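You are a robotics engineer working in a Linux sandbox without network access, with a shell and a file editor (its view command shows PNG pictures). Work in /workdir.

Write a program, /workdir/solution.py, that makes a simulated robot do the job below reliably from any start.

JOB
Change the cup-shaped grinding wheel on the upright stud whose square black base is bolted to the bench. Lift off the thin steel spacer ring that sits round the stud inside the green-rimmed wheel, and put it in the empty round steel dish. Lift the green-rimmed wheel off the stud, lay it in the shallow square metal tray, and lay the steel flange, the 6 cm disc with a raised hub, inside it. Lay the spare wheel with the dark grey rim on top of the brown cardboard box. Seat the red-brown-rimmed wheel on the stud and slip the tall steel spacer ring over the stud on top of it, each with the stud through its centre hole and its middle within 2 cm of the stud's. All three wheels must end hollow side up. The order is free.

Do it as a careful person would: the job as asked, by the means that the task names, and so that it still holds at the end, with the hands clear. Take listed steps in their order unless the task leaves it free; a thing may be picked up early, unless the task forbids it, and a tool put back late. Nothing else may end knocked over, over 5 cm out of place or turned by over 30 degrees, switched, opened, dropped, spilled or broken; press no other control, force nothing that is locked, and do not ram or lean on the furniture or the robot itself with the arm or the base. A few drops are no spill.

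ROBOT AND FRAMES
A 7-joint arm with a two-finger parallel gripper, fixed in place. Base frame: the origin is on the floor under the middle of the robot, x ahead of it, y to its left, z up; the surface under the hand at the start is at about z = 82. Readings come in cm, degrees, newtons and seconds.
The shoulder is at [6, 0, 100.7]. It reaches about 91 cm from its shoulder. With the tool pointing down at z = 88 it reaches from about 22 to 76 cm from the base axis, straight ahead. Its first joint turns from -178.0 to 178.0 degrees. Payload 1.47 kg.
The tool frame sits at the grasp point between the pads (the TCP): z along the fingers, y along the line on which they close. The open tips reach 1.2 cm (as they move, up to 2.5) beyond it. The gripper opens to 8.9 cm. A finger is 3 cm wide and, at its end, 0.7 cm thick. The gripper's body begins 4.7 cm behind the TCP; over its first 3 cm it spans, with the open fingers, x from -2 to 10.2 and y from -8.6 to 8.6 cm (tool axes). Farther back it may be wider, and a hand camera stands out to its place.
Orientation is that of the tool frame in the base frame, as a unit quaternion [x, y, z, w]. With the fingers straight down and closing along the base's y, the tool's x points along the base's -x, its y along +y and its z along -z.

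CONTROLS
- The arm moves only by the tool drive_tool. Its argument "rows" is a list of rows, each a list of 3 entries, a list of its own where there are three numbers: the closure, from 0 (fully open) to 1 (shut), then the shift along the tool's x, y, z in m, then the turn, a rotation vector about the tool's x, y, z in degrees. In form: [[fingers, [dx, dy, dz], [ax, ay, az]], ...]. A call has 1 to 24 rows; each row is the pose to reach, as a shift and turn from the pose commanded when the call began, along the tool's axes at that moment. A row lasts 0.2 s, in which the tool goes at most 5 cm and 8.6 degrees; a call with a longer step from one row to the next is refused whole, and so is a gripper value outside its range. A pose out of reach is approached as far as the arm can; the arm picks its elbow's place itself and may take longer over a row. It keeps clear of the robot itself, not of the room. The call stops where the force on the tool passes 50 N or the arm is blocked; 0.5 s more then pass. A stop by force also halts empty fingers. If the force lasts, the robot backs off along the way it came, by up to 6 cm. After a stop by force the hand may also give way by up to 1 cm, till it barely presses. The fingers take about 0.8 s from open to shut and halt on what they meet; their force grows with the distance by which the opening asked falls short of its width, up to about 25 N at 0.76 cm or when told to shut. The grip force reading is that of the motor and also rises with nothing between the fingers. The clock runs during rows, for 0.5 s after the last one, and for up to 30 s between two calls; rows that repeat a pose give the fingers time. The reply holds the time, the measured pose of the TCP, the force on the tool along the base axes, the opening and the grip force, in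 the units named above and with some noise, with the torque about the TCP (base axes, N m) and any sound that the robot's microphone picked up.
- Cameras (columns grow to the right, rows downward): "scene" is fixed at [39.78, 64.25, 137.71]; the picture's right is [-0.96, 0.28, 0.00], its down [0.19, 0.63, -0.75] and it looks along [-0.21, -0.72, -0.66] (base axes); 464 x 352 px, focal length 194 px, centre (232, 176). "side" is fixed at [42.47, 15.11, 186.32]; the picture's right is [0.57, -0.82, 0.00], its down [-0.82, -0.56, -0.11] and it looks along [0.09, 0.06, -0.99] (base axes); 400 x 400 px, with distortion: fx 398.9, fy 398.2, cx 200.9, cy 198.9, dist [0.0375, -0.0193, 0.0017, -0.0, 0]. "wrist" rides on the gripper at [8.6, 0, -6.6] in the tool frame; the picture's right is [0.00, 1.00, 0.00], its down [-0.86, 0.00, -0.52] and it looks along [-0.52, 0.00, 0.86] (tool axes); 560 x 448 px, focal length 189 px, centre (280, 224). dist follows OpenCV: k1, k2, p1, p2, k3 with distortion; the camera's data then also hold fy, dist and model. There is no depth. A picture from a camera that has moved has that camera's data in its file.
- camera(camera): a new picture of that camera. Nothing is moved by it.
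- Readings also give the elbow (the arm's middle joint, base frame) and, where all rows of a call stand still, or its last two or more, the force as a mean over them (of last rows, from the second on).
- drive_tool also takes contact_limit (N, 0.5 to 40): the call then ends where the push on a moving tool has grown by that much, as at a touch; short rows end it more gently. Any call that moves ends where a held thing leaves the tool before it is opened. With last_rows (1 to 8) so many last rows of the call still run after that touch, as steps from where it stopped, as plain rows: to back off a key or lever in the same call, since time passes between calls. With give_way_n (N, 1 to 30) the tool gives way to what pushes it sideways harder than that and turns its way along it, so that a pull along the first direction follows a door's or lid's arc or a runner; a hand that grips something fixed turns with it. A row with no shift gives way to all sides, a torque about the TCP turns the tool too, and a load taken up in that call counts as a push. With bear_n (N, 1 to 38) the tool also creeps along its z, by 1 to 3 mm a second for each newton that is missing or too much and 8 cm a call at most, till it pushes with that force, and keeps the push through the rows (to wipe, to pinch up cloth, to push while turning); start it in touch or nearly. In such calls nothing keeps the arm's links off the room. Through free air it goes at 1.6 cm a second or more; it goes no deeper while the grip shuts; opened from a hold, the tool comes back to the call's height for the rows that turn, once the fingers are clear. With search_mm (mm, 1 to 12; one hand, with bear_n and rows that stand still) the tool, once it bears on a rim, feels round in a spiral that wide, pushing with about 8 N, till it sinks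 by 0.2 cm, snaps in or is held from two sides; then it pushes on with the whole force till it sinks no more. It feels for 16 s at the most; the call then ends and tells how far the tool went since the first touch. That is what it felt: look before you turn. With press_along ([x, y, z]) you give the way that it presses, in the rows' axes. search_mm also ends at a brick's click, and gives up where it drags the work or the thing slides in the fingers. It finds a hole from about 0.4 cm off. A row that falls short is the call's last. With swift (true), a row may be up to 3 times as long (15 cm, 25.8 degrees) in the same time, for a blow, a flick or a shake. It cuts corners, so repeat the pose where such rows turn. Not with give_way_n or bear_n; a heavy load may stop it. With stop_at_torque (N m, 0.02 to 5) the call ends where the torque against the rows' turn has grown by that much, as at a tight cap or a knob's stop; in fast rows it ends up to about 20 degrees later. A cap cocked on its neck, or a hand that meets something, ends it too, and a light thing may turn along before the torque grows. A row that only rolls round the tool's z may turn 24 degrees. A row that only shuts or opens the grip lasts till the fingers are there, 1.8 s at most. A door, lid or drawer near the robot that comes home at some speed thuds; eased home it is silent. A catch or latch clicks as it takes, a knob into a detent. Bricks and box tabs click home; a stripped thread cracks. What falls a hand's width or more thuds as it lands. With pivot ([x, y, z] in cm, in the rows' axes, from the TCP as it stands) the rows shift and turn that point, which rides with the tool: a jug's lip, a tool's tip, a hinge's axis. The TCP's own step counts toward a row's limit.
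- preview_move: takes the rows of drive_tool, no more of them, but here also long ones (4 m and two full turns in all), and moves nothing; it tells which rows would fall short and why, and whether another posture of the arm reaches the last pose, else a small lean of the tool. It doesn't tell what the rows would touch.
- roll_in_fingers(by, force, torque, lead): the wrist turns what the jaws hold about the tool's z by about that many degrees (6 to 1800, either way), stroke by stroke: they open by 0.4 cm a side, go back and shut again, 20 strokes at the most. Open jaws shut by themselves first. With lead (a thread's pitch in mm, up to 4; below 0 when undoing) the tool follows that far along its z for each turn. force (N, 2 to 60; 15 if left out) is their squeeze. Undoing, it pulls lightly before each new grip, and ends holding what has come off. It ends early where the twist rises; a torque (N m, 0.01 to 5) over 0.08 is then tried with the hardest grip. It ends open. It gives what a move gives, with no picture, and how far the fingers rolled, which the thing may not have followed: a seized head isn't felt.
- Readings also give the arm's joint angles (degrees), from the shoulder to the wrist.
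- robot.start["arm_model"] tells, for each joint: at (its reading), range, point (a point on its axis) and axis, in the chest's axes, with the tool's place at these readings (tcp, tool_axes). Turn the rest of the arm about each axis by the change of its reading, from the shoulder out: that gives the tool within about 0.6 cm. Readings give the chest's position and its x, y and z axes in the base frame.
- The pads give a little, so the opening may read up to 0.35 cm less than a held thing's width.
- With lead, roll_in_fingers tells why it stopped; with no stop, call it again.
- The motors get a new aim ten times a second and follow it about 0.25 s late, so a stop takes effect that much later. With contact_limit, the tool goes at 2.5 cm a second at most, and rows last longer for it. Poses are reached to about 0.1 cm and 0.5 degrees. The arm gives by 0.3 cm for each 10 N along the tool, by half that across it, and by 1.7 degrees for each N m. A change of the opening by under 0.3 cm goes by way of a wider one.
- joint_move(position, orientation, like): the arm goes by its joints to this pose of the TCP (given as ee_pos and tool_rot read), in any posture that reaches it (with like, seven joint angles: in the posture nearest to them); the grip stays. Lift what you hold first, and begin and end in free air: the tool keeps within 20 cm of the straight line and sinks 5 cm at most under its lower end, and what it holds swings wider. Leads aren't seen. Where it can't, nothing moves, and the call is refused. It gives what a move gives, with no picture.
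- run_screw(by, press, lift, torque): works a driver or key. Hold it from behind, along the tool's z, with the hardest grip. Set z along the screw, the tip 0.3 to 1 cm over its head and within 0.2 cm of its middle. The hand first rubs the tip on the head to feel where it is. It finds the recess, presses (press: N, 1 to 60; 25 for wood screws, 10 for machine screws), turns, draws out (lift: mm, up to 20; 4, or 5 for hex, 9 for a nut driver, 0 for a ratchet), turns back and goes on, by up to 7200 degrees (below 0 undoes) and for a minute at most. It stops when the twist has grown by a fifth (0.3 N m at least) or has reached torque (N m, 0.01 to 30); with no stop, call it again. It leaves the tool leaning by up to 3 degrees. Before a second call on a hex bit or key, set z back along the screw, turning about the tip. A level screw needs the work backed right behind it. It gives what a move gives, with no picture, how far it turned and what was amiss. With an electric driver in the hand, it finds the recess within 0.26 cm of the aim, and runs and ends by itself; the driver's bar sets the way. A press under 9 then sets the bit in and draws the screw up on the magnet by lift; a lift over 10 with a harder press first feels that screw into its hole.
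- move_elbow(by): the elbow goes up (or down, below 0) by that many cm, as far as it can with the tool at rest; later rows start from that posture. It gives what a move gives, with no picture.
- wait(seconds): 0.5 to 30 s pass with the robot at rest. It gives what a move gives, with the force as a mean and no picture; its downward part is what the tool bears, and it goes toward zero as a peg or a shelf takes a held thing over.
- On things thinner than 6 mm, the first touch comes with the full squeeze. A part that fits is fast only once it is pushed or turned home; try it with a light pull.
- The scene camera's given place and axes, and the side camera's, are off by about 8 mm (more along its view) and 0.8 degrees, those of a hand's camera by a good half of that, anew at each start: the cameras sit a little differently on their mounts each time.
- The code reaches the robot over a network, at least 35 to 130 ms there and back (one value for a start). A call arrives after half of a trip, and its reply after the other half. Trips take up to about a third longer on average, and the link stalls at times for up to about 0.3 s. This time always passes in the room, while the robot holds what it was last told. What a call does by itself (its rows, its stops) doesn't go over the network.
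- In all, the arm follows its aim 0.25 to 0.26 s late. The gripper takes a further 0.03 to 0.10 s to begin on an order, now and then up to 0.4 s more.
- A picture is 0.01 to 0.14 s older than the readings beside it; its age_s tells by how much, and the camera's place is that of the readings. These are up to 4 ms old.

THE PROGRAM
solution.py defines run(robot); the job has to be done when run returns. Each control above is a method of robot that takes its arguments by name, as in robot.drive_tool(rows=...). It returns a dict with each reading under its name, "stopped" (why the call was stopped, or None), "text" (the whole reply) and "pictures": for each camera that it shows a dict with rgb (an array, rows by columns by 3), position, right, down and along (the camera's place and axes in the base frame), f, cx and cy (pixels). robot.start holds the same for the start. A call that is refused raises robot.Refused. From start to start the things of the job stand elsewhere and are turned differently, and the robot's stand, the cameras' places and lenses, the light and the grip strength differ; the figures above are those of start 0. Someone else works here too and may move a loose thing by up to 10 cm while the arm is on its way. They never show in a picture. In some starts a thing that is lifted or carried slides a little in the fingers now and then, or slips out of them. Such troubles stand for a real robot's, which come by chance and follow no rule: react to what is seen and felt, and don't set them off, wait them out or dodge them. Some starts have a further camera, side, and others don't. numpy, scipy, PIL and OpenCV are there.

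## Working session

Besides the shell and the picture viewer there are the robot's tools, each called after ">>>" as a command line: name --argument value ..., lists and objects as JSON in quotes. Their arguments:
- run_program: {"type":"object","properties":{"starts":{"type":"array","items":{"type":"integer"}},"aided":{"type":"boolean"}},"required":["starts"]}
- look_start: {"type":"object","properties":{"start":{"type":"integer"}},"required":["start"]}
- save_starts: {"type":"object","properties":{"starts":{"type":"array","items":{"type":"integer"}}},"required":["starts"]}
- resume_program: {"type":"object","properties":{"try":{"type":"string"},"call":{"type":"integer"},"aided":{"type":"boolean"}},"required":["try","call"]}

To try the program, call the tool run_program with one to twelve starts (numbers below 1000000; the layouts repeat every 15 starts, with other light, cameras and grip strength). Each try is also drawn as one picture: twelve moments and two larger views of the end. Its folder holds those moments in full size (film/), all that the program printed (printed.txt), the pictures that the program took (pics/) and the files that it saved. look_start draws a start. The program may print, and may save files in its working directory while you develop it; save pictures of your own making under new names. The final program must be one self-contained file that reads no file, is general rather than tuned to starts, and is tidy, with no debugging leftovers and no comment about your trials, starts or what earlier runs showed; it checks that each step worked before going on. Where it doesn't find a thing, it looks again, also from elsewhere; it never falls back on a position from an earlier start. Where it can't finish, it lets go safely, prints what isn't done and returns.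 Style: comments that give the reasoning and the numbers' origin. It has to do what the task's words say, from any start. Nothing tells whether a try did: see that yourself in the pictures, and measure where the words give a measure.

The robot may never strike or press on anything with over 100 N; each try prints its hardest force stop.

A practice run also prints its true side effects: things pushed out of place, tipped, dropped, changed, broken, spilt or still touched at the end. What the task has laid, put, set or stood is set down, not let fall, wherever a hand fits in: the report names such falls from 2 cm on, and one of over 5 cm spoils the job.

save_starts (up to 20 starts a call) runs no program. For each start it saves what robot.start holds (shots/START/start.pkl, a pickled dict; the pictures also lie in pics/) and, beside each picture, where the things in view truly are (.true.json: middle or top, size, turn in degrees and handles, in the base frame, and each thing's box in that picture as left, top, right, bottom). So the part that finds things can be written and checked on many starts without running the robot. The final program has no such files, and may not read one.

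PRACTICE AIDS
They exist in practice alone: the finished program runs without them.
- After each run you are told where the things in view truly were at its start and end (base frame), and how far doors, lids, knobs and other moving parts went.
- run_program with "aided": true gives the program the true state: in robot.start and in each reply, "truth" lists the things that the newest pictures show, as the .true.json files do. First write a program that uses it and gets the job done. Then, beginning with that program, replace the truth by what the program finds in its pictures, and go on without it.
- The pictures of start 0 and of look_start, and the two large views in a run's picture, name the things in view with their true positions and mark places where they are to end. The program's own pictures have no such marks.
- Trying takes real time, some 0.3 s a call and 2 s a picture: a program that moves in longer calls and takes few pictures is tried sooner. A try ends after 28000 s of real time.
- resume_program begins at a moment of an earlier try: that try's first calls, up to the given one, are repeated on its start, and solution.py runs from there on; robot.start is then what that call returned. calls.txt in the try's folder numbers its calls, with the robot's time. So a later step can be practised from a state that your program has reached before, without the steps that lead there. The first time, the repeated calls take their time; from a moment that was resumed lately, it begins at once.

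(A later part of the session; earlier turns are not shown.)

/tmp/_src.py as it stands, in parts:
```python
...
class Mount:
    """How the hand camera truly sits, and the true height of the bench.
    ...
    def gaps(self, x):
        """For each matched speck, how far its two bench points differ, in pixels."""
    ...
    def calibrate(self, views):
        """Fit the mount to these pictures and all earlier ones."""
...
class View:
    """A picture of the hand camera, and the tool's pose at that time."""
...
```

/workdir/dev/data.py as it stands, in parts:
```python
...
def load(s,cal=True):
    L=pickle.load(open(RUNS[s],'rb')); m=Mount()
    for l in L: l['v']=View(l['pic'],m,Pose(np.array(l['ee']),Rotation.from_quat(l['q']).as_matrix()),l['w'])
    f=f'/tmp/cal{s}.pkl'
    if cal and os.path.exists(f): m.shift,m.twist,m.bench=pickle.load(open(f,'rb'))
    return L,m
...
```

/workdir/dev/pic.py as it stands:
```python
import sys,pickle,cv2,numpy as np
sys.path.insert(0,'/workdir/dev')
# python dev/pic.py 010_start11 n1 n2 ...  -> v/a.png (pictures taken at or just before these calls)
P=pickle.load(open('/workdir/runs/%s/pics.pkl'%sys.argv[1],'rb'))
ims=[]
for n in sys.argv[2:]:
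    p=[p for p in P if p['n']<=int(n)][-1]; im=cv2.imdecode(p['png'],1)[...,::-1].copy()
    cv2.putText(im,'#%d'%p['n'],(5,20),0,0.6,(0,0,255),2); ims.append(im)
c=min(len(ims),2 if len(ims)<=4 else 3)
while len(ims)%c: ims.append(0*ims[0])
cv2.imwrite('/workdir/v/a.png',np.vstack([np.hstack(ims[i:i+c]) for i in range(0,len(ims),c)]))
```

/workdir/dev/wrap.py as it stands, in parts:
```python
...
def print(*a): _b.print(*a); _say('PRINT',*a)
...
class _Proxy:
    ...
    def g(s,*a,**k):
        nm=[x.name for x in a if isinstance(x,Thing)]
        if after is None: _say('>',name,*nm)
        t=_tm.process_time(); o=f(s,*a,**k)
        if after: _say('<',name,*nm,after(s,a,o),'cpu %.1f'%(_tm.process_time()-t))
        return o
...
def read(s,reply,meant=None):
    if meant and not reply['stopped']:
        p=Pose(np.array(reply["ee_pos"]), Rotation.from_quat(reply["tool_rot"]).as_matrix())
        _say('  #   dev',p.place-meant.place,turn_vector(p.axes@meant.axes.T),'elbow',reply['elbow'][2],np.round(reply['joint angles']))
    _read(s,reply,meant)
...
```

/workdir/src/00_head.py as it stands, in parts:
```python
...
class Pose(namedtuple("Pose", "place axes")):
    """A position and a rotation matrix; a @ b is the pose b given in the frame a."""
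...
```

>>> run_program --starts '[0,3,5,6,7,8,10,11,12,13,14]' --aided true

```text
start 0: the program ran to its end; ended at 305 s after 179 calls; force stops 0; side effects: none; picture: runs/011_start0/film.png
truly, at the start (base frame, cm): spacer ring middle [71.0, 25.0, 87.3], turned -90.0 degrees; steel parts dish middle [29.0, 8.4, 84.1], turned 153.0 degrees; cup wheel middle [71.0, 25.0, 87.6], turned -90.0 degrees; weighing tray middle [44.3, 36.7, 82.9], turned 171.0 degrees; wheel flange middle [35.6, 24.4, 82.8], turned 103.0 degrees; cup wheel middle [23.8, 25.0, 83.6], turned -90.0 degrees; wheel box middle [25.5, 40.3, 84.2], turned -108.0 degrees; cup wheel middle [47.7, 14.7, 83.6], turned -178.0 degrees; mounting stud seat top [71.0, 25.0, 86.0], turned -90.0 degrees; spacer ring middle [57.3, 41.8, 83.0], turned -57.0 degrees; felt dauber middle [35.0, 63.0, 86.2], turned -90.0 degrees; sponge middle [44.3, 52.0, 83.6]; degreaser bottle trigger middle [35.0, 75.9, 100.0], turned to -0.0 degrees (shut 0.0, open 20.0); degreaser bottle middle [35.0, 72.8, 93.2], turned -90.0 degrees; left bench drawer middle [37.3, 31.0, 70.9], slid to 0.0 (shut 0.0, open 36.0)
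truly, at the end (base frame, cm): spacer ring middle [28.9, 8.6, 83.8], turned -91.0 degrees; steel parts dish middle [29.0, 8.4, 84.1], turned 153.0 degrees; cup wheel middle [44.5, 36.5, 84.0], turned -101.0 degrees; weighing tray middle [44.3, 36.7, 82.9], turned 171.0 degrees; wheel flange middle [44.7, 36.7, 84.1], turned 108.0 degrees; cup wheel middle [25.5, 40.3, 88.1], turned -81.0 degrees; wheel box middle [25.5, 40.3, 84.2], turned -108.0 degrees; cup wheel middle [71.0, 25.0, 87.6], turned -143.0 degrees; mounting stud seat top [71.0, 25.0, 86.0], turned -90.0 degrees; spacer ring middle [71.0, 25.0, 87.9], turned -75.0 degrees; sponge middle [44.3, 52.0, 83.6]; left bench drawer middle [37.3, 31.0, 70.9], slid to 0.0 (shut 0.0, open 36.0); felt dauber middle [35.0, 63.0, 86.2], turned -90.0 degrees; degreaser bottle middle [35.0, 72.8, 93.2], turned -90.0 degrees
truly, parts that move: degreaser bottle trigger turns from 0 (shut) to 20 (open) degrees: -0 at the start, -0 to -0 on the way, -0 at the end; left bench drawer slides from 0 (shut) to 360 (open) mm: 0 at the start, 0 to 0 on the way, 0 at the end; near grinder main switch turns from 0 (shut) to 90 (open) degrees: 0 at the start, 0 to 0 on the way, 0 at the end; near grinder start button slides from 0 (shut) to 4 (open) mm: -0 at the start, -0 to -0 on the way, -0 at the end; near grinder stop button slides from 0 (shut) to 4 (open) mm: -0 at the start, -0 to -0 on the way, -0 at the end
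All six parts were seen in their places.

start 3: the program ran to its end; ended at 278 s after 175 calls; force stops 0; side effects: none; picture: runs/011_start3/film.png
truly, at the start (base frame, cm): spacer ring middle [75.0, 25.5, 87.3], turned -45.0 degrees; steel parts dish middle [77.4, -17.2, 84.1], turned -103.0 degrees; cup wheel middle [75.0, 25.5, 87.6], turned -45.0 degrees; weighing tray middle [53.6, 20.4, 82.9], turned 84.0 degrees; wheel flange middle [64.6, 10.7, 82.8], turned -166.0 degrees; cup wheel middle [52.6, -12.0, 83.6], turned -167.0 degrees; wheel box middle [32.2, 7.1, 84.2], turned 166.0 degrees; cup wheel middle [77.0, 5.7, 83.6], turned -120.0 degrees; mounting stud seat top [75.0, 25.5, 86.0], turned -45.0 degrees; spacer ring middle [65.2, 40.2, 83.0], turned -44.0 degrees; degreaser bottle middle [15.7, 33.8, 93.2], turned -45.0 degrees; felt dauber middle [22.6, 26.9, 86.2], turned -45.0 degrees; sponge middle [46.2, 34.9, 83.6]; measuring jug middle [45.1, 56.4, 89.2], turned 155.0 degrees
truly, at the end (base frame, cm): spacer ring middle [77.2, -17.1, 83.8], turned -79.0 degrees; steel parts dish middle [77.4, -17.2, 84.1], turned -104.0 degrees; cup wheel middle [53.7, 20.1, 84.0], turned -89.0 degrees; weighing tray middle [53.6, 20.4, 82.9], turned 84.0 degrees; wheel flange middle [53.8, 20.2, 84.1], turned -153.0 degrees; cup wheel middle [32.2, 7.1, 88.1], turned -137.0 degrees; wheel box middle [32.2, 7.1, 84.2], turned 166.0 degrees; cup wheel middle [74.9, 25.5, 87.6], turned -72.0 degrees; mounting stud seat top [75.0, 25.5, 86.0], turned -45.0 degrees; spacer ring middle [74.9, 25.4, 87.9], turned -57.0 degrees; felt dauber middle [22.6, 26.9, 86.2], turned -45.0 degrees; degreaser bottle middle [15.7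, 33.8, 93.2], turned -45.0 degrees; left bench drawer middle [46.9, 5.8, 70.9], slid to 0.0 (shut 0.0, open 36.0); sponge middle [46.2, 34.9, 83.6]
truly, parts that move: left bench drawer slides from 0 (shut) to 360 (open) mm: 0 at the start, 0 to 0 on the way, 0 at the end; near grinder main switch turns from 0 (shut) to 90 (open) degrees: 0 at the start, 0 to 0 on the way, 0 at the end
All six parts were seen in their places.

start 5: the program ran to its end; ended at 294 s after 174 calls; force stops 0; side effects: none; picture: runs/011_start5/film.png
truly, at the start (base frame, cm): spacer ring middle [71.0, 25.0, 87.3], turned -90.0 degrees; steel parts dish middle [40.9, 3.8, 84.1], turned 109.0 degrees; cup wheel middle [71.0, 25.0, 87.6], turned -90.0 degrees; weighing tray middle [74.1, 41.9, 82.9], turned 129.0 degrees; wheel flange middle [43.7, 25.3, 82.8], turned -86.0 degrees; cup wheel middle [29.3, 31.1, 83.6], turned -113.0 degrees; wheel box middle [25.7, 48.7, 84.2], turned -161.0 degrees; cup wheel middle [62.9, 4.5, 83.6], turned 5.0 degrees; mounting stud seat top [71.0, 25.0, 86.0], turned -90.0 degrees; spacer ring middle [43.7, 34.3, 83.0], turned -76.0 degrees
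truly, at the end (base frame, cm): spacer ring middle [40.8, 3.8, 83.8], turned -104.0 degrees; steel parts dish middle [40.9, 3.8, 84.1], turned 109.0 degrees; cup wheel middle [74.0, 42.2, 84.0], turned -112.0 degrees; weighing tray middle [74.1, 41.9, 82.9], turned 129.0 degrees; wheel flange middle [74.1, 42.2, 84.1], turned -89.0 degrees; cup wheel middle [25.7, 48.7, 88.1], turned -103.0 degrees; wheel box middle [25.7, 48.7, 84.2], turned -161.0 degrees; cup wheel middle [71.0, 25.0, 87.6], turned 48.0 degrees; mounting stud seat top [71.0, 25.0, 86.0], turned -90.0 degrees; spacer ring middle [71.0, 25.0, 87.9], turned -127.0 degrees; felt dauber middle [35.0, 63.0, 86.2], turned -90.0 degrees; degreaser bottle middle [35.0, 72.8, 93.2], turned -90.0 degrees; left bench drawer middle [37.3, 31.0, 70.9], slid to 0.0 (shut 0.0, open 36.0); sponge middle [53.5, 56.8, 83.6]
truly, parts that move: left bench drawer slides from 0 (shut) to 360 (open) mm: 0 at the start, 0 to 0 on the way, 0 at the end; near grinder main switch turns from 0 (shut) to 90 (open) degrees: 0 at the start, 0 to 0 on the way, 0 at the end; near grinder start button slides from 0 (shut) to 4 (open) mm: -0 at the start, -0 to -0 on the way, -0 at the end; near grinder stop button slides from 0 (shut) to 4 (open) mm: -0 at the start, -0 to -0 on the way, -0 at the end; near grinder emergency stop slides from 0 (shut) to 7 (open) mm: 0 at the start, 0 to 0 on the way, 0 at the end
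All six parts were seen in their places.

start 6: the program ran to its end; ended at 282 s after 171 calls; force stops 0; side effects: none; picture: runs/011_start6/film.png
truly, at the start (base frame, cm): spacer ring middle [71.0, 25.0, 87.3], turned -90.0 degrees; steel parts dish middle [34.0, -13.9, 84.1], turned -22.0 degrees; cup wheel middle [71.0, 25.0, 87.6], turned -90.0 degrees; weighing tray middle [50.9, 39.0, 82.9], turned -90.0 degrees; wheel flange middle [46.0, 14.0, 82.8], turned -100.0 degrees; cup wheel middle [31.1, 26.1, 83.6], turned 180.0 degrees; wheel box middle [27.8, 42.7, 84.2], turned 3.0 degrees; cup wheel middle [57.2, 20.1, 83.6], turned -96.0 degrees; mounting stud seat top [71.0, 25.0, 86.0], turned -90.0 degrees; spacer ring middle [61.0, 30.8, 83.0], turned 76.0 degrees; sponge middle [49.4, 52.0, 83.6]; felt dauber middle [35.0, 63.0, 86.2], turned -90.0 degrees; degreaser bottle trigger middle [35.0, 75.9, 100.0], turned to -0.0 degrees (shut 0.0, open 20.0); degreaser bottle middle [35.0, 72.8, 93.2], turned -90.0 degrees
truly, at the end (base frame, cm): spacer ring middle [33.8, -13.8, 83.8], turned -137.0 degrees; steel parts dish middle [34.0, -13.9, 84.1], turned -22.0 degrees; cup wheel middle [51.0, 38.8, 84.0], turned -100.0 degrees; weighing tray middle [50.9, 39.0, 82.9], turned -90.0 degrees; wheel flange middle [51.0, 38.8, 84.1], turned -79.0 degrees; cup wheel middle [27.9, 42.6, 88.1], turned -162.0 degrees; wheel box middle [27.8, 42.7, 84.2], turned 3.0 degrees; cup wheel middle [71.0, 25.0, 87.6], turned -67.0 degrees; mounting stud seat top [71.0, 25.0, 86.0], turned -90.0 degrees; spacer ring middle [71.0, 25.0, 87.9], turned 111.0 degrees; felt dauber middle [35.0, 63.0, 86.2], turned -90.0 degrees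; left bench drawer middle [37.3, 31.0, 70.9], slid to 0.0 (shut 0.0, open 36.0); sponge middle [49.4, 52.0, 83.6]; degreaser bottle middle [35.0, 72.8, 93.2], turned -90.0 degrees
truly, parts that move: degreaser bottle trigger turns from 0 (shut) to 20 (open) degrees: -0 at the start, -0 to -0 on the way, -0 at the end; left bench drawer slides from 0 (shut) to 360 (open) mm: 0 at the start, 0 to 0 on the way, 0 at the end; near grinder main switch turns from 0 (shut) to 90 (open) degrees: 0 at the start, 0 to 0 on the way, 0 at the end; near grinder start button slides from 0 (shut) to 4 (open) mm: -0 at the start, -0 to -0 on the way, -0 at the end; near grinder stop button slides from 0 (shut) to 4 (open) mm: -0 at the start, -0 to -0 on the way, -0 at the end
All six parts were seen in their places.

start 7: the program ran to its end; ended at 314 s after 174 calls; force stops 0; side effects: none; picture: runs/011_start7/film.png
truly, at the start (base frame, cm): spacer ring middle [71.0, 25.0, 87.3], turned -90.0 degrees; steel parts dish middle [32.7, -6.7, 84.1], turned 47.0 degrees; cup wheel middle [71.0, 25.0, 87.6], turned -90.0 degrees; weighing tray middle [49.6, 31.9, 82.9], turned -60.0 degrees; wheel flange middle [22.9, 35.8, 82.8], turned -164.0 degrees; cup wheel middle [29.9, 9.2, 83.6], turned 23.0 degrees; wheel box middle [31.6, 47.6, 84.2], turned 84.0 degrees; cup wheel middle [51.6, -0.9, 83.6], turned -8.0 degrees; mounting stud seat top [71.0, 25.0, 86.0], turned -90.0 degrees; spacer ring middle [68.4, 33.2, 83.0], turned 125.0 degrees; setting block middle [61.2, -18.0, 83.2], turned -86.0 degrees; wire brush middle [58.2, -32.0, 84.0], turned -15.0 degrees; bolt middle [43.7, -42.5, 82.9], turned -95.0 degrees; knurled flange nut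 middle [66.2, -1.0, 84.4], turned -90.0 degrees; bolt middle [46.9, -43.3, 82.9], turned -87.0 degrees; bolt middle [50.1, -44.1, 82.9], turned -79.0 degrees
truly, at the end (base frame, cm): spacer ring middle [32.6, -6.6, 83.8], turned -125.0 degrees; steel parts dish middle [32.7, -6.7, 84.1], turned 47.0 degrees; cup wheel middle [49.9, 31.9, 84.0], turned -76.0 degrees; weighing tray middle [49.6, 31.9, 82.9], turned -60.0 degrees; wheel flange middle [49.8, 31.8, 84.1], turned -149.0 degrees; cup wheel middle [31.6, 47.6, 88.1], turned 79.0 degrees; wheel box middle [31.6, 47.6, 84.2], turned 84.0 degrees; cup wheel middle [71.0, 25.0, 87.6], turned 49.0 degrees; mounting stud seat top [71.0, 25.0, 86.0], turned -90.0 degrees; spacer ring middle [71.0, 25.0, 87.9], turned -157.0 degrees; sponge middle [46.7, 52.0, 83.6]; felt dauber middle [35.0, 63.0, 86.2], turned -90.0 degrees; left bench drawer middle [37.3, 31.0, 70.9], slid to 0.0 (shut 0.0, open 36.0); oil pad tin middle [61.2, 52.0, 83.5], turned -90.0 degrees
truly, parts that move: left bench drawer slides from 0 (shut) to 360 (open) mm: 0 at the start, 0 to 0 on the way, 0 at the end; near grinder main switch turns from 0 (shut) to 90 (open) degrees: 0 at the start, 0 to 0 on the way, 0 at the end; near grinder start button slides from 0 (shut) to 4 (open) mm: -0 at the start, -0 to -0 on the way, -0 at the end; near grinder stop button slides from 0 (shut) to 4 (open) mm: -0 at the start, -0 to -0 on the way, -0 at the end
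All six parts were seen in their places.

start 8: the program ran to its end; ended at 341 s after 212 calls; force stops 1, the hardest at 50 N; side effects: none; picture: runs/011_start8/film.png
truly, at the start (base frame, cm): spacer ring middle [71.0, 25.0, 87.3], turned -90.0 degrees; steel parts dish middle [27.7, -1.6, 84.1], turned 170.0 degrees; cup wheel middle [71.0, 25.0, 87.6], turned -90.0 degrees; weighing tray middle [53.3, 29.8, 82.9], turned 66.0 degrees; wheel flange middle [52.8, 9.2, 82.8], turned 110.0 degrees; cup wheel middle [24.1, 14.3, 83.6], turned 86.0 degrees; wheel box middle [35.3, 31.4, 84.2], turned 48.0 degrees; cup wheel middle [51.2, -2.3, 83.6], turned -174.0 degrees; mounting stud seat top [71.0, 25.0, 86.0], turned -90.0 degrees; spacer ring middle [49.7, 17.2, 83.0], turned 94.0 degrees
truly, at the end (base frame, cm): spacer ring middle [27.6, -1.3, 83.8], turned 172.0 degrees; steel parts dish middle [27.7, -1.6, 84.1], turned 170.0 degrees; cup wheel middle [53.5, 29.7, 84.0], turned -120.0 degrees; weighing tray middle [53.3, 29.8, 82.9], turned 66.0 degrees; wheel flange middle [53.4, 29.7, 84.1], turned 171.0 degrees; cup wheel middle [35.5, 31.3, 88.1], turned 77.0 degrees; wheel box middle [35.3, 31.4, 84.2], turned 47.0 degrees; cup wheel middle [71.0, 25.0, 87.6], turned -117.0 degrees; mounting stud seat top [71.0, 25.0, 86.0], turned -90.0 degrees; spacer ring middle [71.0, 25.0, 87.9], turned 95.0 degrees; left bench drawer middle [37.3, 31.0, 70.9], slid to 0.0 (shut 0.0, open 36.0); sponge middle [51.2, 52.0, 83.6]; felt dauber middle [35.0, 63.0, 86.2], turned -90.0 degrees
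truly, parts that move: left bench drawer slides from 0 (shut) to 360 (open) mm: 0 at the start, 0 to 0 on the way, 0 at the end; near grinder main switch turns from 0 (shut) to 90 (open) degrees: 0 at the start, 0 to 0 on the way, 0 at the end; near grinder lamp switch turns from 0 (shut) to 60 (open) degrees: 0 at the start, 0 to 0 on the way, 0 at the end; near grinder emergency stop slides from 0 (shut) to 7 (open) mm: 0 at the start, 0 to 0 on the way, 0 at the end
flange: it slipped out of the fingers
flange: it slipped out of the fingers
All six parts were seen in their places.

start 10: the program ran to its end; ended at 318 s after 191 calls; force stops 0; side effects: none; picture: runs/011_start10/film.png
truly, at the start (base frame, cm): spacer ring middle [71.0, 25.0, 87.3], turned -90.0 degrees; steel parts dish middle [45.0, -0.8, 84.1], turned 180.0 degrees; cup wheel middle [71.0, 25.0, 87.6], turned -90.0 degrees; weighing tray middle [58.8, 39.0, 82.9], turned -90.0 degrees; wheel flange middle [26.2, 20.8, 82.8], turned 106.0 degrees; cup wheel middle [25.7, 41.6, 83.6], turned 21.0 degrees; wheel box middle [43.5, 49.9, 84.2], turned -24.0 degrees; cup wheel middle [60.0, -10.1, 83.6], turned 15.0 degrees; mounting stud seat top [71.0, 25.0, 86.0], turned -90.0 degrees; spacer ring middle [47.1, 29.8, 83.0], turned -98.0 degrees
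truly, at the end (base frame, cm): spacer ring middle [45.0, -0.7, 83.8], turned -112.0 degrees; steel parts dish middle [45.0, -0.8, 84.1], turned 180.0 degrees; cup wheel middle [59.0, 38.9, 84.0], turned -98.0 degrees; weighing tray middle [58.8, 39.0, 82.9], turned -90.0 degrees; wheel flange middle [59.1, 38.9, 84.1], turned 89.0 degrees; cup wheel middle [43.5, 49.9, 88.1], turned 8.0 degrees; wheel box middle [43.5, 49.9, 84.2], turned -24.0 degrees; cup wheel middle [71.0, 25.0, 87.6], turned 78.0 degrees; mounting stud seat top [71.0, 25.0, 86.0], turned -90.0 degrees; spacer ring middle [71.0, 25.1, 87.9], turned -113.0 degrees; felt dauber middle [35.0, 63.0, 86.2], turned -90.0 degrees; sponge middle [57.3, 52.0, 83.6]; degreaser bottle middle [35.0, 72.8, 93.2], turned -90.0 degrees; left bench drawer middle [37.3, 31.0, 70.9], slid to 0.0 (shut 0.0, open 36.0); oil pad tin middle [71.8, 52.0, 83.5], turned -90.0 degrees; measuring jug middle [71.8, 68.0, 89.2], turned 110.0 degrees
truly, parts that move: left bench drawer slides from 0 (shut) to 360 (open) mm: 0 at the start, 0 to 0 on the way, 0 at the end; near grinder main switch turns from 0 (shut) to 90 (open) degrees: 0 at the start, 0 to 0 on the way, 0 at the end; near grinder start button slides from 0 (shut) to 4 (open) mm: -0 at the start, -0 to -0 on the way, -0 at the end; near grinder stop button slides from 0 (shut) to 4 (open) mm: -0 at the start, -0 to -0 on the way, -0 at the end; near grinder lamp switch turns from 0 (shut) to 60 (open) degrees: 0 at the start, 0 to 0 on the way, 0 at the end
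flange: it isn't to be seen where it was
All six parts were seen in their places.

start 11: the program ran to its end; ended at 370 s after 211 calls; force stops 0; side effects: none; picture: runs/011_start11/film.png
truly, at the start (base frame, cm): spacer ring middle [71.0, 25.0, 87.3], turned -90.0 degrees; steel parts dish middle [52.0, -8.5, 84.1], turned 168.0 degrees; cup wheel middle [71.0, 25.0, 87.6], turned -90.0 degrees; weighing tray middle [51.0, 32.0, 82.9], turned 174.0 degrees; wheel flange middle [42.1, 11.5, 82.8], turned -150.0 degrees; cup wheel middle [26.3, 16.9, 83.6], turned -81.0 degrees; wheel box middle [27.4, 36.5, 84.2], turned 82.0 degrees; cup wheel middle [61.2, 10.6, 83.6], turned 25.0 degrees; mounting stud seat top [71.0, 25.0, 86.0], turned -90.0 degrees; spacer ring middle [76.5, 15.3, 83.0], turned -87.0 degrees; felt dauber middle [35.0, 63.0, 86.2], turned -90.0 degrees; sponge middle [53.5, 47.2, 83.6]
truly, at the end (base frame, cm): spacer ring middle [52.0, -8.4, 83.8], turned -131.0 degrees; steel parts dish middle [52.0, -8.5, 84.1], turned 168.0 degrees; cup wheel middle [51.2, 31.8, 84.0], turned -105.0 degrees; weighing tray middle [51.0, 32.0, 82.9], turned 174.0 degrees; wheel flange middle [51.1, 31.9, 84.1], turned -130.0 degrees; cup wheel middle [27.4, 36.5, 88.1], turned -65.0 degrees; wheel box middle [27.4, 36.5, 84.2], turned 82.0 degrees; cup wheel middle [71.0, 25.0, 87.6], turned 67.0 degrees; mounting stud seat top [71.0, 25.0, 86.0], turned -90.0 degrees; spacer ring middle [71.0, 25.0, 87.9], turned -9.0 degrees; left bench drawer middle [37.3, 31.0, 70.9], slid to 0.0 (shut 0.0, open 36.0); felt dauber middle [35.0, 63.0, 86.2], turned -90.0 degrees; sponge middle [53.5, 47.2, 83.6]; degreaser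 bottle middle [35.0, 72.8, 93.2], turned -90.0 degrees
truly, parts that move: left bench drawer slides from 0 (shut) to 360 (open) mm: 0 at the start, 0 to 0 on the way, 0 at the end; near grinder main switch turns from 0 (shut) to 90 (open) degrees: 0 at the start, 0 to 0 on the way, 0 at the end; near grinder start button slides from 0 (shut) to 4 (open) mm: -0 at the start, -0 to -0 on the way, -0 at the end; near grinder stop button slides from 0 (shut) to 4 (open) mm: -0 at the start, -0 to -0 on the way, -0 at the end
thin ring: it slipped out of the fingers
red-brown-rimmed wheel: it slipped out of the fingers
All six parts were seen in their places.

start 12: the program ran to its end; ended at 318 s after 180 calls; force stops 0; side effects: none; picture: runs/011_start12/film.png
truly, at the start (base frame, cm): spacer ring middle [71.0, 25.0, 87.3], turned -90.0 degrees; steel parts dish middle [28.2, 14.5, 84.1], turned 170.0 degrees; cup wheel middle [71.0, 25.0, 87.6], turned -90.0 degrees; weighing tray middle [62.1, 37.7, 82.9], turned 2.0 degrees; wheel flange middle [50.5, 21.6, 82.8], turned -162.0 degrees; cup wheel middle [24.2, 27.2, 83.6], turned -177.0 degrees; wheel box middle [31.1, 46.3, 84.2], turned -118.0 degrees; cup wheel middle [42.6, -4.1, 83.6], turned -95.0 degrees; mounting stud seat top [71.0, 25.0, 86.0], turned -90.0 degrees; spacer ring middle [59.4, 20.6, 83.0], turned 21.0 degrees; setting block middle [63.1, -18.0, 83.2], turned -86.0 degrees; wire brush middle [60.1, -32.0, 84.0], turned -15.0 degrees; knurled flange nut middle [68.1, -1.0, 84.4], turned -90.0 degrees; bolt middle [45.6, -42.5, 82.9], turned -95.0 degrees; bolt middle [48.8, -43.3, 82.9], turned -87.0 degrees; bolt middle [52.0, -44.1, 82.9], turned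 -79.0 degrees
truly, at the end (base frame, cm): spacer ring middle [28.0, 14.5, 83.8], turned -74.0 degrees; steel parts dish middle [28.2, 14.5, 84.1], turned 170.0 degrees; cup wheel middle [62.2, 37.4, 84.0], turned -107.0 degrees; weighing tray middle [62.1, 37.7, 82.9], turned 2.0 degrees; wheel flange middle [62.4, 37.4, 84.1], turned -161.0 degrees; cup wheel middle [31.2, 46.2, 88.1], turned -172.0 degrees; wheel box middle [31.1, 46.3, 84.2], turned -118.0 degrees; cup wheel middle [71.0, 25.0, 87.6], turned -101.0 degrees; mounting stud seat top [71.0, 25.0, 86.0], turned -90.0 degrees; spacer ring middle [71.0, 25.0, 87.9], turned -9.0 degrees; felt dauber middle [35.0, 63.0, 86.2], turned -90.0 degrees; sponge middle [48.6, 52.0, 83.6]; left bench drawer middle [37.3, 31.0, 70.9], slid to 0.0 (shut 0.0, open 36.0); degreaser bottle middle [35.0, 72.8, 93.2], turned -90.0 degrees; oil pad tin middle [63.1, 52.0, 83.5], turned -90.0 degrees
truly, parts that move: left bench drawer slides from 0 (shut) to 360 (open) mm: 0 at the start, 0 to 0 on the way, 0 at the end; near grinder main switch turns from 0 (shut) to 90 (open) degrees: 0 at the start, 0 to 0 on the way, 0 at the end; near grinder start button slides from 0 (shut) to 4 (open) mm: -0 at the start, -0 to -0 on the way, -0 at the end; near grinder stop button slides from 0 (shut) to 4 (open) mm: -0 at the start, -0 to -0 on the way, -0 at the end
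All six parts were seen in their places.

start 13: the program ran to its end; ended at 303 s after 171 calls; force stops 0; side effects: none; picture: runs/011_start13/film.png
truly, at the start (base frame, cm): spacer ring middle [71.0, 25.0, 87.3], turned -90.0 degrees; steel parts dish middle [30.0, -6.1, 84.1], turned -19.0 degrees; cup wheel middle [71.0, 25.0, 87.6], turned -90.0 degrees; weighing tray middle [51.5, 36.6, 82.9], turned -77.0 degrees; wheel flange middle [57.8, 18.9, 82.8], turned -174.0 degrees; cup wheel middle [29.5, 10.9, 83.6], turned -48.0 degrees; wheel box middle [27.8, 48.5, 84.2], turned 24.0 degrees; cup wheel middle [52.4, -3.6, 83.6], turned -121.0 degrees; mounting stud seat top [71.0, 25.0, 86.0], turned -90.0 degrees; spacer ring middle [47.2, 9.0, 83.0], turned -49.0 degrees; knurled flange nut middle [65.6, -1.0, 84.4], turned -90.0 degrees; setting block middle [60.6, -18.0, 83.2], turned -86.0 degrees
truly, at the end (base frame, cm): spacer ring middle [30.1, -6.0, 83.8], turned -125.0 degrees; steel parts dish middle [30.0, -6.1, 84.1], turned -19.0 degrees; cup wheel middle [51.6, 36.5, 84.0], turned -87.0 degrees; weighing tray middle [51.5, 36.6, 82.9], turned -77.0 degrees; wheel flange middle [51.7, 36.5, 84.1], turned -156.0 degrees; cup wheel middle [27.8, 48.4, 88.1], turned 9.0 degrees; wheel box middle [27.8, 48.5, 84.2], turned 24.0 degrees; cup wheel middle [71.0, 25.0, 87.6], turned -68.0 degrees; mounting stud seat top [71.0, 25.0, 86.0], turned -90.0 degrees; spacer ring middle [71.0, 24.9, 87.9], turned -40.0 degrees; felt dauber middle [35.0, 63.0, 86.2], turned -90.0 degrees; sponge middle [46.1, 52.0, 83.6]; degreaser bottle middle [35.0, 72.8, 93.2], turned -90.0 degrees; left bench drawer middle [37.3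, 31.0, 70.9], slid to 0.0 (shut 0.0, open 36.0); degreaser bottle trigger middle [35.0, 75.9, 100.0], turned to -0.0 degrees (shut 0.0, open 20.0); oil pad tin middle [60.6, 52.0, 83.5], turned -90.0 degrees
truly, parts that move: degreaser bottle trigger turns from 0 (shut) to 20 (open) degrees: -0 at the start, -0 to -0 on the way, -0 at the end; near grinder main switch turns from 0 (shut) to 90 (open) degrees: 0 at the start, 0 to 0 on the way, 0 at the end; near grinder lamp switch turns from 0 (shut) to 60 (open) degrees: 0 at the start, 0 to 0 on the way, 0 at the end; left bench drawer slides from 0 (shut) to 360 (open) mm: 0 at the start, 0 to 0 on the way, 0 at the end; near grinder emergency stop slides from 0 (shut) to 7 (open) mm: 0 at the start, 0 to 0 on the way, 0 at the end
All six parts were seen in their places.

start 14: the program ran to its end; ended at 275 s after 171 calls; force stops 0; side effects: none; picture: runs/011_start14/film.png
truly, at the start (base frame, cm): spacer ring middle [71.0, 25.0, 87.3], turned -90.0 degrees; steel parts dish middle [52.0, -13.6, 84.1], turned -16.0 degrees; cup wheel middle [71.0, 25.0, 87.6], turned -90.0 degrees; weighing tray middle [55.0, 34.7, 82.9], turned -90.0 degrees; wheel flange middle [35.6, 3.1, 82.8], turned 4.0 degrees; cup wheel middle [39.9, 20.1, 83.6], turned 34.0 degrees; wheel box middle [33.8, 35.9, 84.2], turned 113.0 degrees; cup wheel middle [47.3, 3.7, 83.6], turned 43.0 degrees; mounting stud seat top [71.0, 25.0, 86.0], turned -90.0 degrees; spacer ring middle [72.1, 4.1, 83.0], turned 120.0 degrees; sponge middle [53.5, 47.7, 83.6]; left bench drawer middle [37.3, 31.0, 70.9], slid to 0.0 (shut 0.0, open 36.0); oil pad tin middle [68.0, 47.7, 83.5], turned -90.0 degrees
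truly, at the end (base frame, cm): spacer ring middle [51.9, -13.5, 83.8], turned -127.0 degrees; steel parts dish middle [52.0, -13.6, 84.1], turned -16.0 degrees; cup wheel middle [55.1, 34.6, 84.0], turned -91.0 degrees; weighing tray middle [55.0, 34.7, 82.9], turned -90.0 degrees; wheel flange middle [55.1, 34.7, 84.1], turned 33.0 degrees; cup wheel middle [33.9, 35.9, 88.1], turned 54.0 degrees; wheel box middle [33.8, 35.9, 84.2], turned 113.0 degrees; cup wheel middle [71.0, 25.0, 87.6], turned 85.0 degrees; mounting stud seat top [71.0, 25.0, 86.0], turned -90.0 degrees; spacer ring middle [71.0, 25.0, 87.9], turned 137.0 degrees; left bench drawer middle [37.3, 31.0, 70.9], slid to 0.0 (shut 0.0, open 36.0); sponge middle [53.5, 47.7, 83.6]; felt dauber middle [35.0, 63.0, 86.2], turned -90.0 degrees; degreaser bottle middle [35.0, 72.8, 93.2], turned -90.0 degrees
truly, parts that move: left bench drawer slides from 0 (shut) to 360 (open) mm: 0 at the start, 0 to 0 on the way, 0 at the end; near grinder main switch turns from 0 (shut) to 90 (open) degrees: 0 at the start, 0 to 0 on the way, 0 at the end; near grinder start button slides from 0 (shut) to 4 (open) mm: -0 at the start, -0 to -0 on the way, -0 at the end; near grinder stop button slides from 0 (shut) to 4 (open) mm: -0 at the start, -0 to -0 on the way, -0 at the end; near grinder emergency stop slides from 0 (shut) to 7 (open) mm: 0 at the start, 0 to 0 on the way, 0 at the end
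All six parts were seen in their places.
```

```bash
cd /workdir && python dev/brief.py 011 | cut -c1-170
```

```text
== 011_start0
  #179  
  #179 END 304.6 
  searches ['red-brown-rimmed#112', 'red-brown-rimmed#113', 'tall#139'] min thin 0.57 dish 0.55 green 0.59 tray 0.76 flang 0.60 red-b 0.70 stud 0.80 tall 0.60 grey- 0.63 
== 011_start3
  #175  
  #175 END 277.5 
  searches ['red-brown-rimmed#110'] min thin 0.58 dish 0.58 green 0.67 tray 0.79 flang 0.64 red-b 0.73 stud 0.78 tall 0.59 grey- 0.65 box 0.78
== 011_start5
  #174  
  #174 END 293.9 
  searches ['red-brown-rimmed#112', 'tall#136'] min thin 0.56 dish 0.54 green 0.57 tray 0.78 flang 0.62 red-b 0.67 stud 0.80 tall 0.60 grey- 0.63 box 0.81
== 011_start6
  #171  
  #171 END 281.7 
  searches ['red-brown-rimmed#107', 'tall#131'] min thin 0.58 dish 0.61 green 0.64 tray 0.76 flang 0.64 red-b 0.69 stud 0.82 tall 0.60 grey- 0.62 box 0.77
== 011_start7
  #174  
  #174 END 313.4 
  searches ['red-brown-rimmed#108', 'red-brown-rimmed#109', 'tall#133'] min thin 0.57 dish 0.59 green 0.62 tray 0.77 flang 0.59 red-b 0.69 stud 0.81 tall 0.61 grey- 0.62 
== 011_start8
  #24 < check thin ring True 0.58 [71.32 25.01 86.99] err [0.32 0.01 0.09] tilt 0 cpu 0.1
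  #67 < check tray True 0.77 [53.63 30.1  82.09] err [0.33 0.3  0.09] tilt 0 cpu 0.1
  #77  flange: it slipped out of the fingers
  #85 < choose flange True (([52.71, 12.  , 82.09]), ([ 0., -0.,  0.]), 'err [0.11 0.1  0.09] tilt 0') | [(0.71, [52.7, 12.0, 82.1]), (0.71, [52.7, 12.0, 82
   #92 stopped in row 1: the force on the tool passed its limit at 50 N (the 
  #94  flange: it slipped out of the fingers
  #103 < choose flange True (([52.86, 12.37, 82.09]), ([ 0., -0.,  0.]), 'err [0.16 0.07 0.09] tilt 0') | [(0.66, [52.9, 12.4, 82.1]), (0.66, [52.9, 12.4, 82
  #107 < check flange True 0.70 [53.03 12.23 82.09] err [ 0.33 -0.07  0.09] tilt 0 cpu 0.1
  #204 < check tray True 0.76 [53.67 29.89 82.09] err [0.37 0.09 0.09] tilt 0 cpu 0.0
  #212  
  #212 END 340.7 
  searches ['red-brown-rimmed#146', 'tall#172'] min thin 0.48 dish 0.51 green 0.63 tray 0.76 flang 0.60 red-b 0.68 stud 0.82 tall 0.56 grey- 0.61 box 0.77
== 011_start10
  #72 < check flange False 0.06 [26.12 20.95 82.03] err [-0.38 -5.75  0.03] tilt 0 
  #72 < still_there flange False 0.06 
  #72  flange: it isn't to be seen where it was
  #83 < choose flange True (([26.57, 26.9 , 82.03]), ([-0.,  0.,  0.]), 'err [0.07 0.2  0.03] tilt 0') | [(0.7, [26.6, 26.9, 82.0]), (0.7, [26.6, 26.9, 82.0
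  #191  
  #191 END 317.9 
  searches ['red-brown-rimmed#127', 'red-brown-rimmed#128', 'tall#151'] min thin 0.55 dish 0.55 green 0.65 tray 0.78 flang 0.64 red-b 0.67 stud 0.81 tall 0.63 grey- 0.63 
== 011_start11
  #32  thin ring: it slipped out of the fingers
  #41 < choose thin ring True (([51.78, -8.37, 83.38]), ([-0., -0.,  0.]), 'err [-0.02  0.13 -0.02] tilt 0') | [(0.74, [51.8, -8.4, 83.4]), (0.74, [51.8, -8
  #119  red-brown-rimmed wheel: it slipped out of the fingers
  #128 < choose red-brown-rimmed wheel True (([60.92, 11.23, 81.98]), ([ 0., -0.,  0.]), 'err [-0.08  0.13  0.03] tilt 0') | [(0.77, [60.9, 11.2, 82.0]), (0.
  #188 grey-rimmed load 0.74 0.74 slid [-0.02  0.01 -0.4 ] [-0.69 -0.27 -0.  ] err [-0.07  0.1  -0.02] tilt 1
  #191 grey-rimmed load 0.78 0.78 slid [-0.01  0.03 -0.37] [-0.54 -0.12  0.  ] err [-0.11  0.13 -0.03] tilt 0
  #195 grey-rimmed load 0.78 0.78 slid [-0.01  0.05 -0.36] [-0.55 -0.07 -0.  ] err [-0.12  0.07 -0.06] tilt 0
  #211  
  #211 END 370.2 
  searches ['red-brown-rimmed#147', 'tall#171'] min thin 0.51 dish 0.58 green 0.60 tray 0.79 flang 0.59 red-b 0.68 stud 0.79 tall 0.61 grey- 0.63 box 0.78
== 011_start12
  #180  
  #180 END 317.6 
  searches ['red-brown-rimmed#113', 'red-brown-rimmed#114', 'tall#140'] min thin 0.57 dish 0.57 green 0.64 tray 0.73 flang 0.67 red-b 0.67 stud 0.78 tall 0.58 grey- 0.60 
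== 011_start13
  #171  
  #171 END 302.6 
  searches ['red-brown-rimmed#105', 'red-brown-rimmed#106', 'tall#130'] min thin 0.59 dish 0.59 green 0.60 tray 0.76 flang 0.63 red-b 0.69 stud 0.82 tall 0.60 grey- 0.61 
== 011_start14
  #171  
  #171 END 274.9 
  searches ['red-brown-rimmed#106', 'red-brown-rimmed#107', 'tall#131'] min thin 0.58 dish 0.56 green 0.64 tray 0.74 flang 0.65 red-b 0.68 stud 0.83 tall 0.56 grey- 0.57 
```

```bash
cd /workdir && grep "calibrate" runs/011_start*/log.txt | sed 's/array//g; s/runs.011_//; s/.log.txt:< calibrate//' | cut -c1-100 | paste - - | cut -c1-200; awk '/#70 /,/#96 /' runs/011_start8/log.txt | grep -v "#   dev" | cut -c1-220
```

```text
start0 (([ 0.1 ,  0.28, -0.14]), ([-0.04, -0.01, -0.32]), np.float64(82.01)) cpu 3.9	start0 (([ 0.1 ,  0.28, -0.12]), ([-0.07, -0.01, -0.3 ]), np.float64(81.99)) cpu 3.0
start10 (([-0.12, -0.41, -0.27]), ([-0.13, -0.11,  0.15]), np.float64(82.12)) cpu 3.3	start10 (([-0.01, -0.4 , -0.18]), ([-0.12, -0.13,  0.22]), np.float64(82.03)) cpu 3.0
start11 (([-0.21, -0.25, -0.95]), ([-0.22,  0.53, -0.2 ]), np.float64(81.98)) cpu 3.7	start11 (([-0.16, -0.27, -0.95]), ([-0.25,  0.52, -0.19]), np.float64(81.98)) cpu 3.0
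start12 (([0.06, 0.06, 0.16]), ([ 0.14, -0.28, -0.17]), np.float64(81.97)) cpu 3.4	start12 (([0.21, 0.1 , 0.13]), ([ 0.16, -0.26, -0.14]), np.float64(82.05)) cpu 3.1
start13 (([ 0.1 ,  0.03, -0.18]), ([-0.21, -0.38,  0.09]), np.float64(82.09)) cpu 3.0	start13 (([ 0.02,  0.03, -0.16]), ([-0.19, -0.38,  0.04]), np.float64(82.06)) cpu 2.7
start14 (([-0.25,  0.43, -0.13]), ([ 0.13, -0.07,  0.46]), np.float64(82.12)) cpu 3.9	start14 (([-0.2 ,  0.41, -0.04]), ([ 0.11, -0.09,  0.49]), np.float64(82.03)) cpu 3.0
start3 (([ 0.22,  0.39, -0.07]), ([ 0.28, -0.35, -0.54]), np.float64(81.85)) cpu 3.7	start3 (([ 0.22,  0.41, -0.12]), ([ 0.22, -0.36, -0.55]), np.float64(81.95)) cpu 3.2
start5 (([-0.28, -0.03, -1.16]), ([-0.41,  0.24, -0.09]), np.float64(82.08)) cpu 3.1	start5 (([-0.24, -0.05, -1.09]), ([-0.44,  0.23, -0.08]), np.float64(82.01)) cpu 3.6
start6 (([-0.19, -0.13, -0.37]), ([-0.51, -0.4 ,  0.16]), np.float64(82.09)) cpu 3.1	start6 (([-0.12, -0.1 , -0.31]), ([-0.51, -0.42,  0.18]), np.float64(82.03)) cpu 1.9
start7 (([-0.21, -0.39, -0.08]), ([-0.01,  0.09,  0.23]), np.float64(81.91)) cpu 4.0	start7 (([-0.18, -0.35, -0.12]), ([-0.01,  0.08,  0.23]), np.float64(81.98)) cpu 2.2
start8 (([ 0.15, -0.06,  0.13]), ([ 0.38, -0.24,  0.08]), np.float64(82.61)) cpu 4.1	start8 (([ 0.17, -0.04,  0.61]), ([ 0.49, -0.25,  0.09]), np.float64(82.09)) cpu 2.9
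  #70 drive 15 {'contact_limit': 5} t 126.2 [53.58, 9.44, 86.96] F [-0.4, 0.5, 0.5] w 4.79 
  #71 pic 22
< check flange True 0.76 [53.02  9.26 82.09] err [0.22 0.06 0.09] tilt 0 cpu 0.1
  #72 drive 1  t 127.2 [53.5, 9.38, 86.86] F [0.0, 0.5, 0.6] w 4.79 
  #73 drive 12 {'contact_limit': 3} t 130.1 [53.44, 9.43, 85.01] F [0.6, -0.1, 1.0] w 4.79 stopped in row 12: the force on the tool changed by as much as was ask
  #74 drive 1  t 131.8 [53.45, 9.42, 85.14] F [-0.7, 0.6, 3.2] w 3.76 
  #75 drive 7 {'contact_limit': 20} t 133.8 [53.46, 9.4, 88.29] F [0.1, -1.2, -1.1] w 3.76 
> put flange green-rimmed wheel
  #76 drive 4  t 135.2 [53.52, 9.38, 94.68] F [-0.6, 0.2, -2.1] w 3.76 
  #77 drive 6  t 137.0 [51.49, 25.96, 94.72] F [-2.4, 3.2, -1.7] w 0.0 stopped in row 6: the held thing left the tool; the commanded pose is 
PRINT flange: it slipped out of the fingers
> free_hand
  #78 drive 1  t 138.0 [51.71, 25.42, 94.84] F [-0.3, 0.3, -0.3] w 0.82 
  #79 drive 7 {'contact_limit': 20} t 140.0 [51.71, 25.5, 98.21] F [0.6, 0.5, 0.6] w 0.82 
> seek flange
> seek_nearby flange
  #80 drive 12  t 143.0 [38.68, 32.97, 94.42] F [-0.5, 0.7, -0.4] w 0.0 
  #81 pic 23
  #82 drive 12  t 146.1 [44.84, 22.14, 98.1] F [0.1, 0.5, -0.4] w 0.0 
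  #83 pic 24
  #84 drive 12  t 149.3 [51.05, 11.36, 94.47] F [-0.1, 0.7, -0.7] w 0.0 
  #85 pic 25
< choose flange True (array([52.71, 12.  , 82.09]), array([ 0., -0.,  0.]), 'err [0.11 0.1  0.09] tilt 0') | [(0.71, [52.7, 12.0, 82.1]), (0.71, [52.7, 12.0, 82.1]), (0.67, [52.7, 12.0, 82.1]), (0.67, [52.7, 12.0, 82.1])
> pick flange green-rimmed wheel
< plan_hold flange green-rimmed wheel tilt 0 side 0 turn -30 cpu 0.6
  #86 drive 19  t 155.8 [53.15, 11.86, 94.03] F [-0.6, 0.7, -0.6] w 4.81 
  #87 pic 26
< check flange True 0.72 [52.78 11.91 82.09] err [0.18 0.01 0.09] tilt 0 cpu 0.1
  #88 drive 15 {'contact_limit': 5} t 159.6 [53.28, 11.8, 86.83] F [0.4, -0.3, -0.4] w 4.81 
  #89 pic 27
< check flange True 0.69 [52.87 11.87 82.09] err [ 0.27 -0.03  0.09] tilt 0 cpu 0.1
  #90 drive 1  t 160.5 [53.34, 11.75, 86.95] F [0.2, -0.3, -0.5] w 4.81 
  #91 drive 12 {'contact_limit': 3} t 163.4 [53.36, 11.7, 85.0] F [-0.1, -0.6, 0.2] w 4.81 stopped in row 12: the force on the tool changed by as much as was ask
  #92 drive 1  t 164.4 [53.4, 11.62, 85.15] F [0.1, -0.7, 0.4] w 3.67 stopped in row 1: the force on the tool passed its limit at 50 N (the 
  #93 drive 7 {'contact_limit': 20} t 166.3 [53.37, 11.69, 88.53] F [0.0, -0.7, -1.9] w 3.67 
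> put flange green-rimmed wheel
  #94 drive 4  t 168.3 [53.35, 11.67, 94.66] F [-0.2, 0.3, 0.2] w 0.0 stopped in row 4: the held thing left the tool; the commanded pose is 
PRINT flange: it slipped out of the fingers
> free_hand
  #95 drive 1  t 169.3 [53.35, 11.67, 94.66] F [-0.2, 0.2, -0.2] w 0.79 
  #96 drive 7 {'contact_limit': 20} t 171.3 [53.39, 11.7, 97.88] F [-0.3, 0.2, 0.2] w 0.79 
```

```bash
cd /workdir && cat > dev/replay.py <<'EOF'
import sys,pickle,glob,cv2,numpy as np
exec(''.join(open(f).read() for f in sorted(glob.glob('/workdir/src/*.py'))))
np.set_printoptions(precision=2,suppress=True,linewidth=200)
def views_of(run,mount=None):
    P=pickle.load(open('/workdir/runs/%s/pics.pkl'%run,'rb')); mount=mount or Mount(); V=[]
    for p in P:
        v=View(dict(p['pic'],rgb=cv2.imdecode(p['png'],1)),mount,Pose(np.array(p['ee']),Rotation.from_quat(p['q']).as_matrix()),p['w']); v.n=p['n']; v.truth=p['truth']; v.cal=p.get('cal'); V.append(v)
    return V,mount
EOF
cat > dev/c1.py <<'EOF'
from replay import *
for run in sys.argv[1:]:
    V,m=views_of(run)
    for vs in (V[:6],V[6:9]):
        m.calibrate(vs); x=np.r_[m.shift,m.twist,m.bench]; g=np.hypot(*m.gaps(x).T)
        print(run,x,len(g),[(t,int((g<t).sum())) for t in (.5,1,1.5,3,6,10)],[len(s[1]) for s in m.specks])
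    i=0; out=[]
    for (a,ra),(b,rb) in m.pairs:
        gg=g[i:i+len(ra)]; i+=len(ra); out.append('%d-%d:%d/%d'%(V.index(a),V.index(b),(gg<1.5).sum(),len(gg)))
    print(' '.join(out))
EOF
cd dev; python c1.py 011_start8 011_start7; python pic.py 011_start8 3 5 7 9 11 13; grep -n " pic " ../runs/011_start8/log.txt | head -9
```

```text
011_start8 [ 0.15 -0.06  0.13  0.38 -0.24  0.08 82.61] 1789 [(0.5, 609), (1, 898), (1.5, 982), (3, 1058), (6, 1098), (10, 1126)] [1346, 1341, 1345, 1319, 1361, 1340]
011_start8 [ 0.17 -0.04  0.61  0.49 -0.25  0.09 82.09] 3930 [(0.5, 957), (1, 1827), (1.5, 2102), (3, 2274), (6, 2359), (10, 2430)] [1346, 1341, 1345, 1319, 1361, 1340, 1317, 1365, 1319]
1-0:119/168 2-0:75/163 2-1:59/105 3-0:63/114 3-1:93/139 3-2:10/70 4-0:67/132 4-1:96/139 4-2:64/146 4-3:50/98 5-0:43/90 5-1:31/66 5-2:37/105 5-3:19/61 5-4:125/193 6-0:23/79 6-1:128/177 6-2:57/104 6-3:84/116 6-4:59/97 6-5:48/101 7-0:66/107 7-1:47/93 7-2:18/85 7-3:62/111 7-4:41/78 7-5:17/68 7-6:63/110 8-0:68/123 8-1:64/106 8-2:10/50 8-3:127/186 8-4:24/62 8-5:14/49 8-6:74/127 8-7:57/112
011_start7 [-0.21 -0.39 -0.08 -0.01  0.09  0.23 81.91] 1671 [(0.5, 893), (1, 976), (1.5, 995), (3, 1022), (6, 1062), (10, 1085)] [1333, 1307, 1341, 1314, 1353, 1335]
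011_start7 [-0.18 -0.35 -0.12 -0.01  0.08  0.23 81.98] 3730 [(0.5, 1987), (1, 2243), (1.5, 2291), (3, 2341), (6, 2413), (10, 2464)] [1333, 1307, 1341, 1314, 1353, 1335, 1349, 1351, 1338]
1-0:103/156 2-0:53/138 2-1:52/103 3-0:51/83 3-1:60/95 3-2:9/44 4-0:53/91 4-1:88/132 4-2:121/173 4-3:50/108 5-0:51/83 5-1:30/67 5-2:69/109 5-3:41/83 5-4:166/206 6-0:40/71 6-1:106/150 6-2:49/81 6-3:105/146 6-4:81/109 6-5:60/97 7-0:43/76 7-1:27/70 7-2:17/54 7-3:64/121 7-4:56/83 7-5:38/84 7-6:70/106 8-0:70/100 8-1:53/80 8-2:24/45 8-3:150/210 8-4:24/62 8-5:31/62 8-6:90/125 8-7:96/127
6:  #3 pic 0
9:  #5 pic 1
12:  #7 pic 2
15:  #9 pic 3
18:  #11 pic 4
21:  #13 pic 5
26:  #15 pic 6
29:  #17 pic 7
32:  #19 pic 8
```

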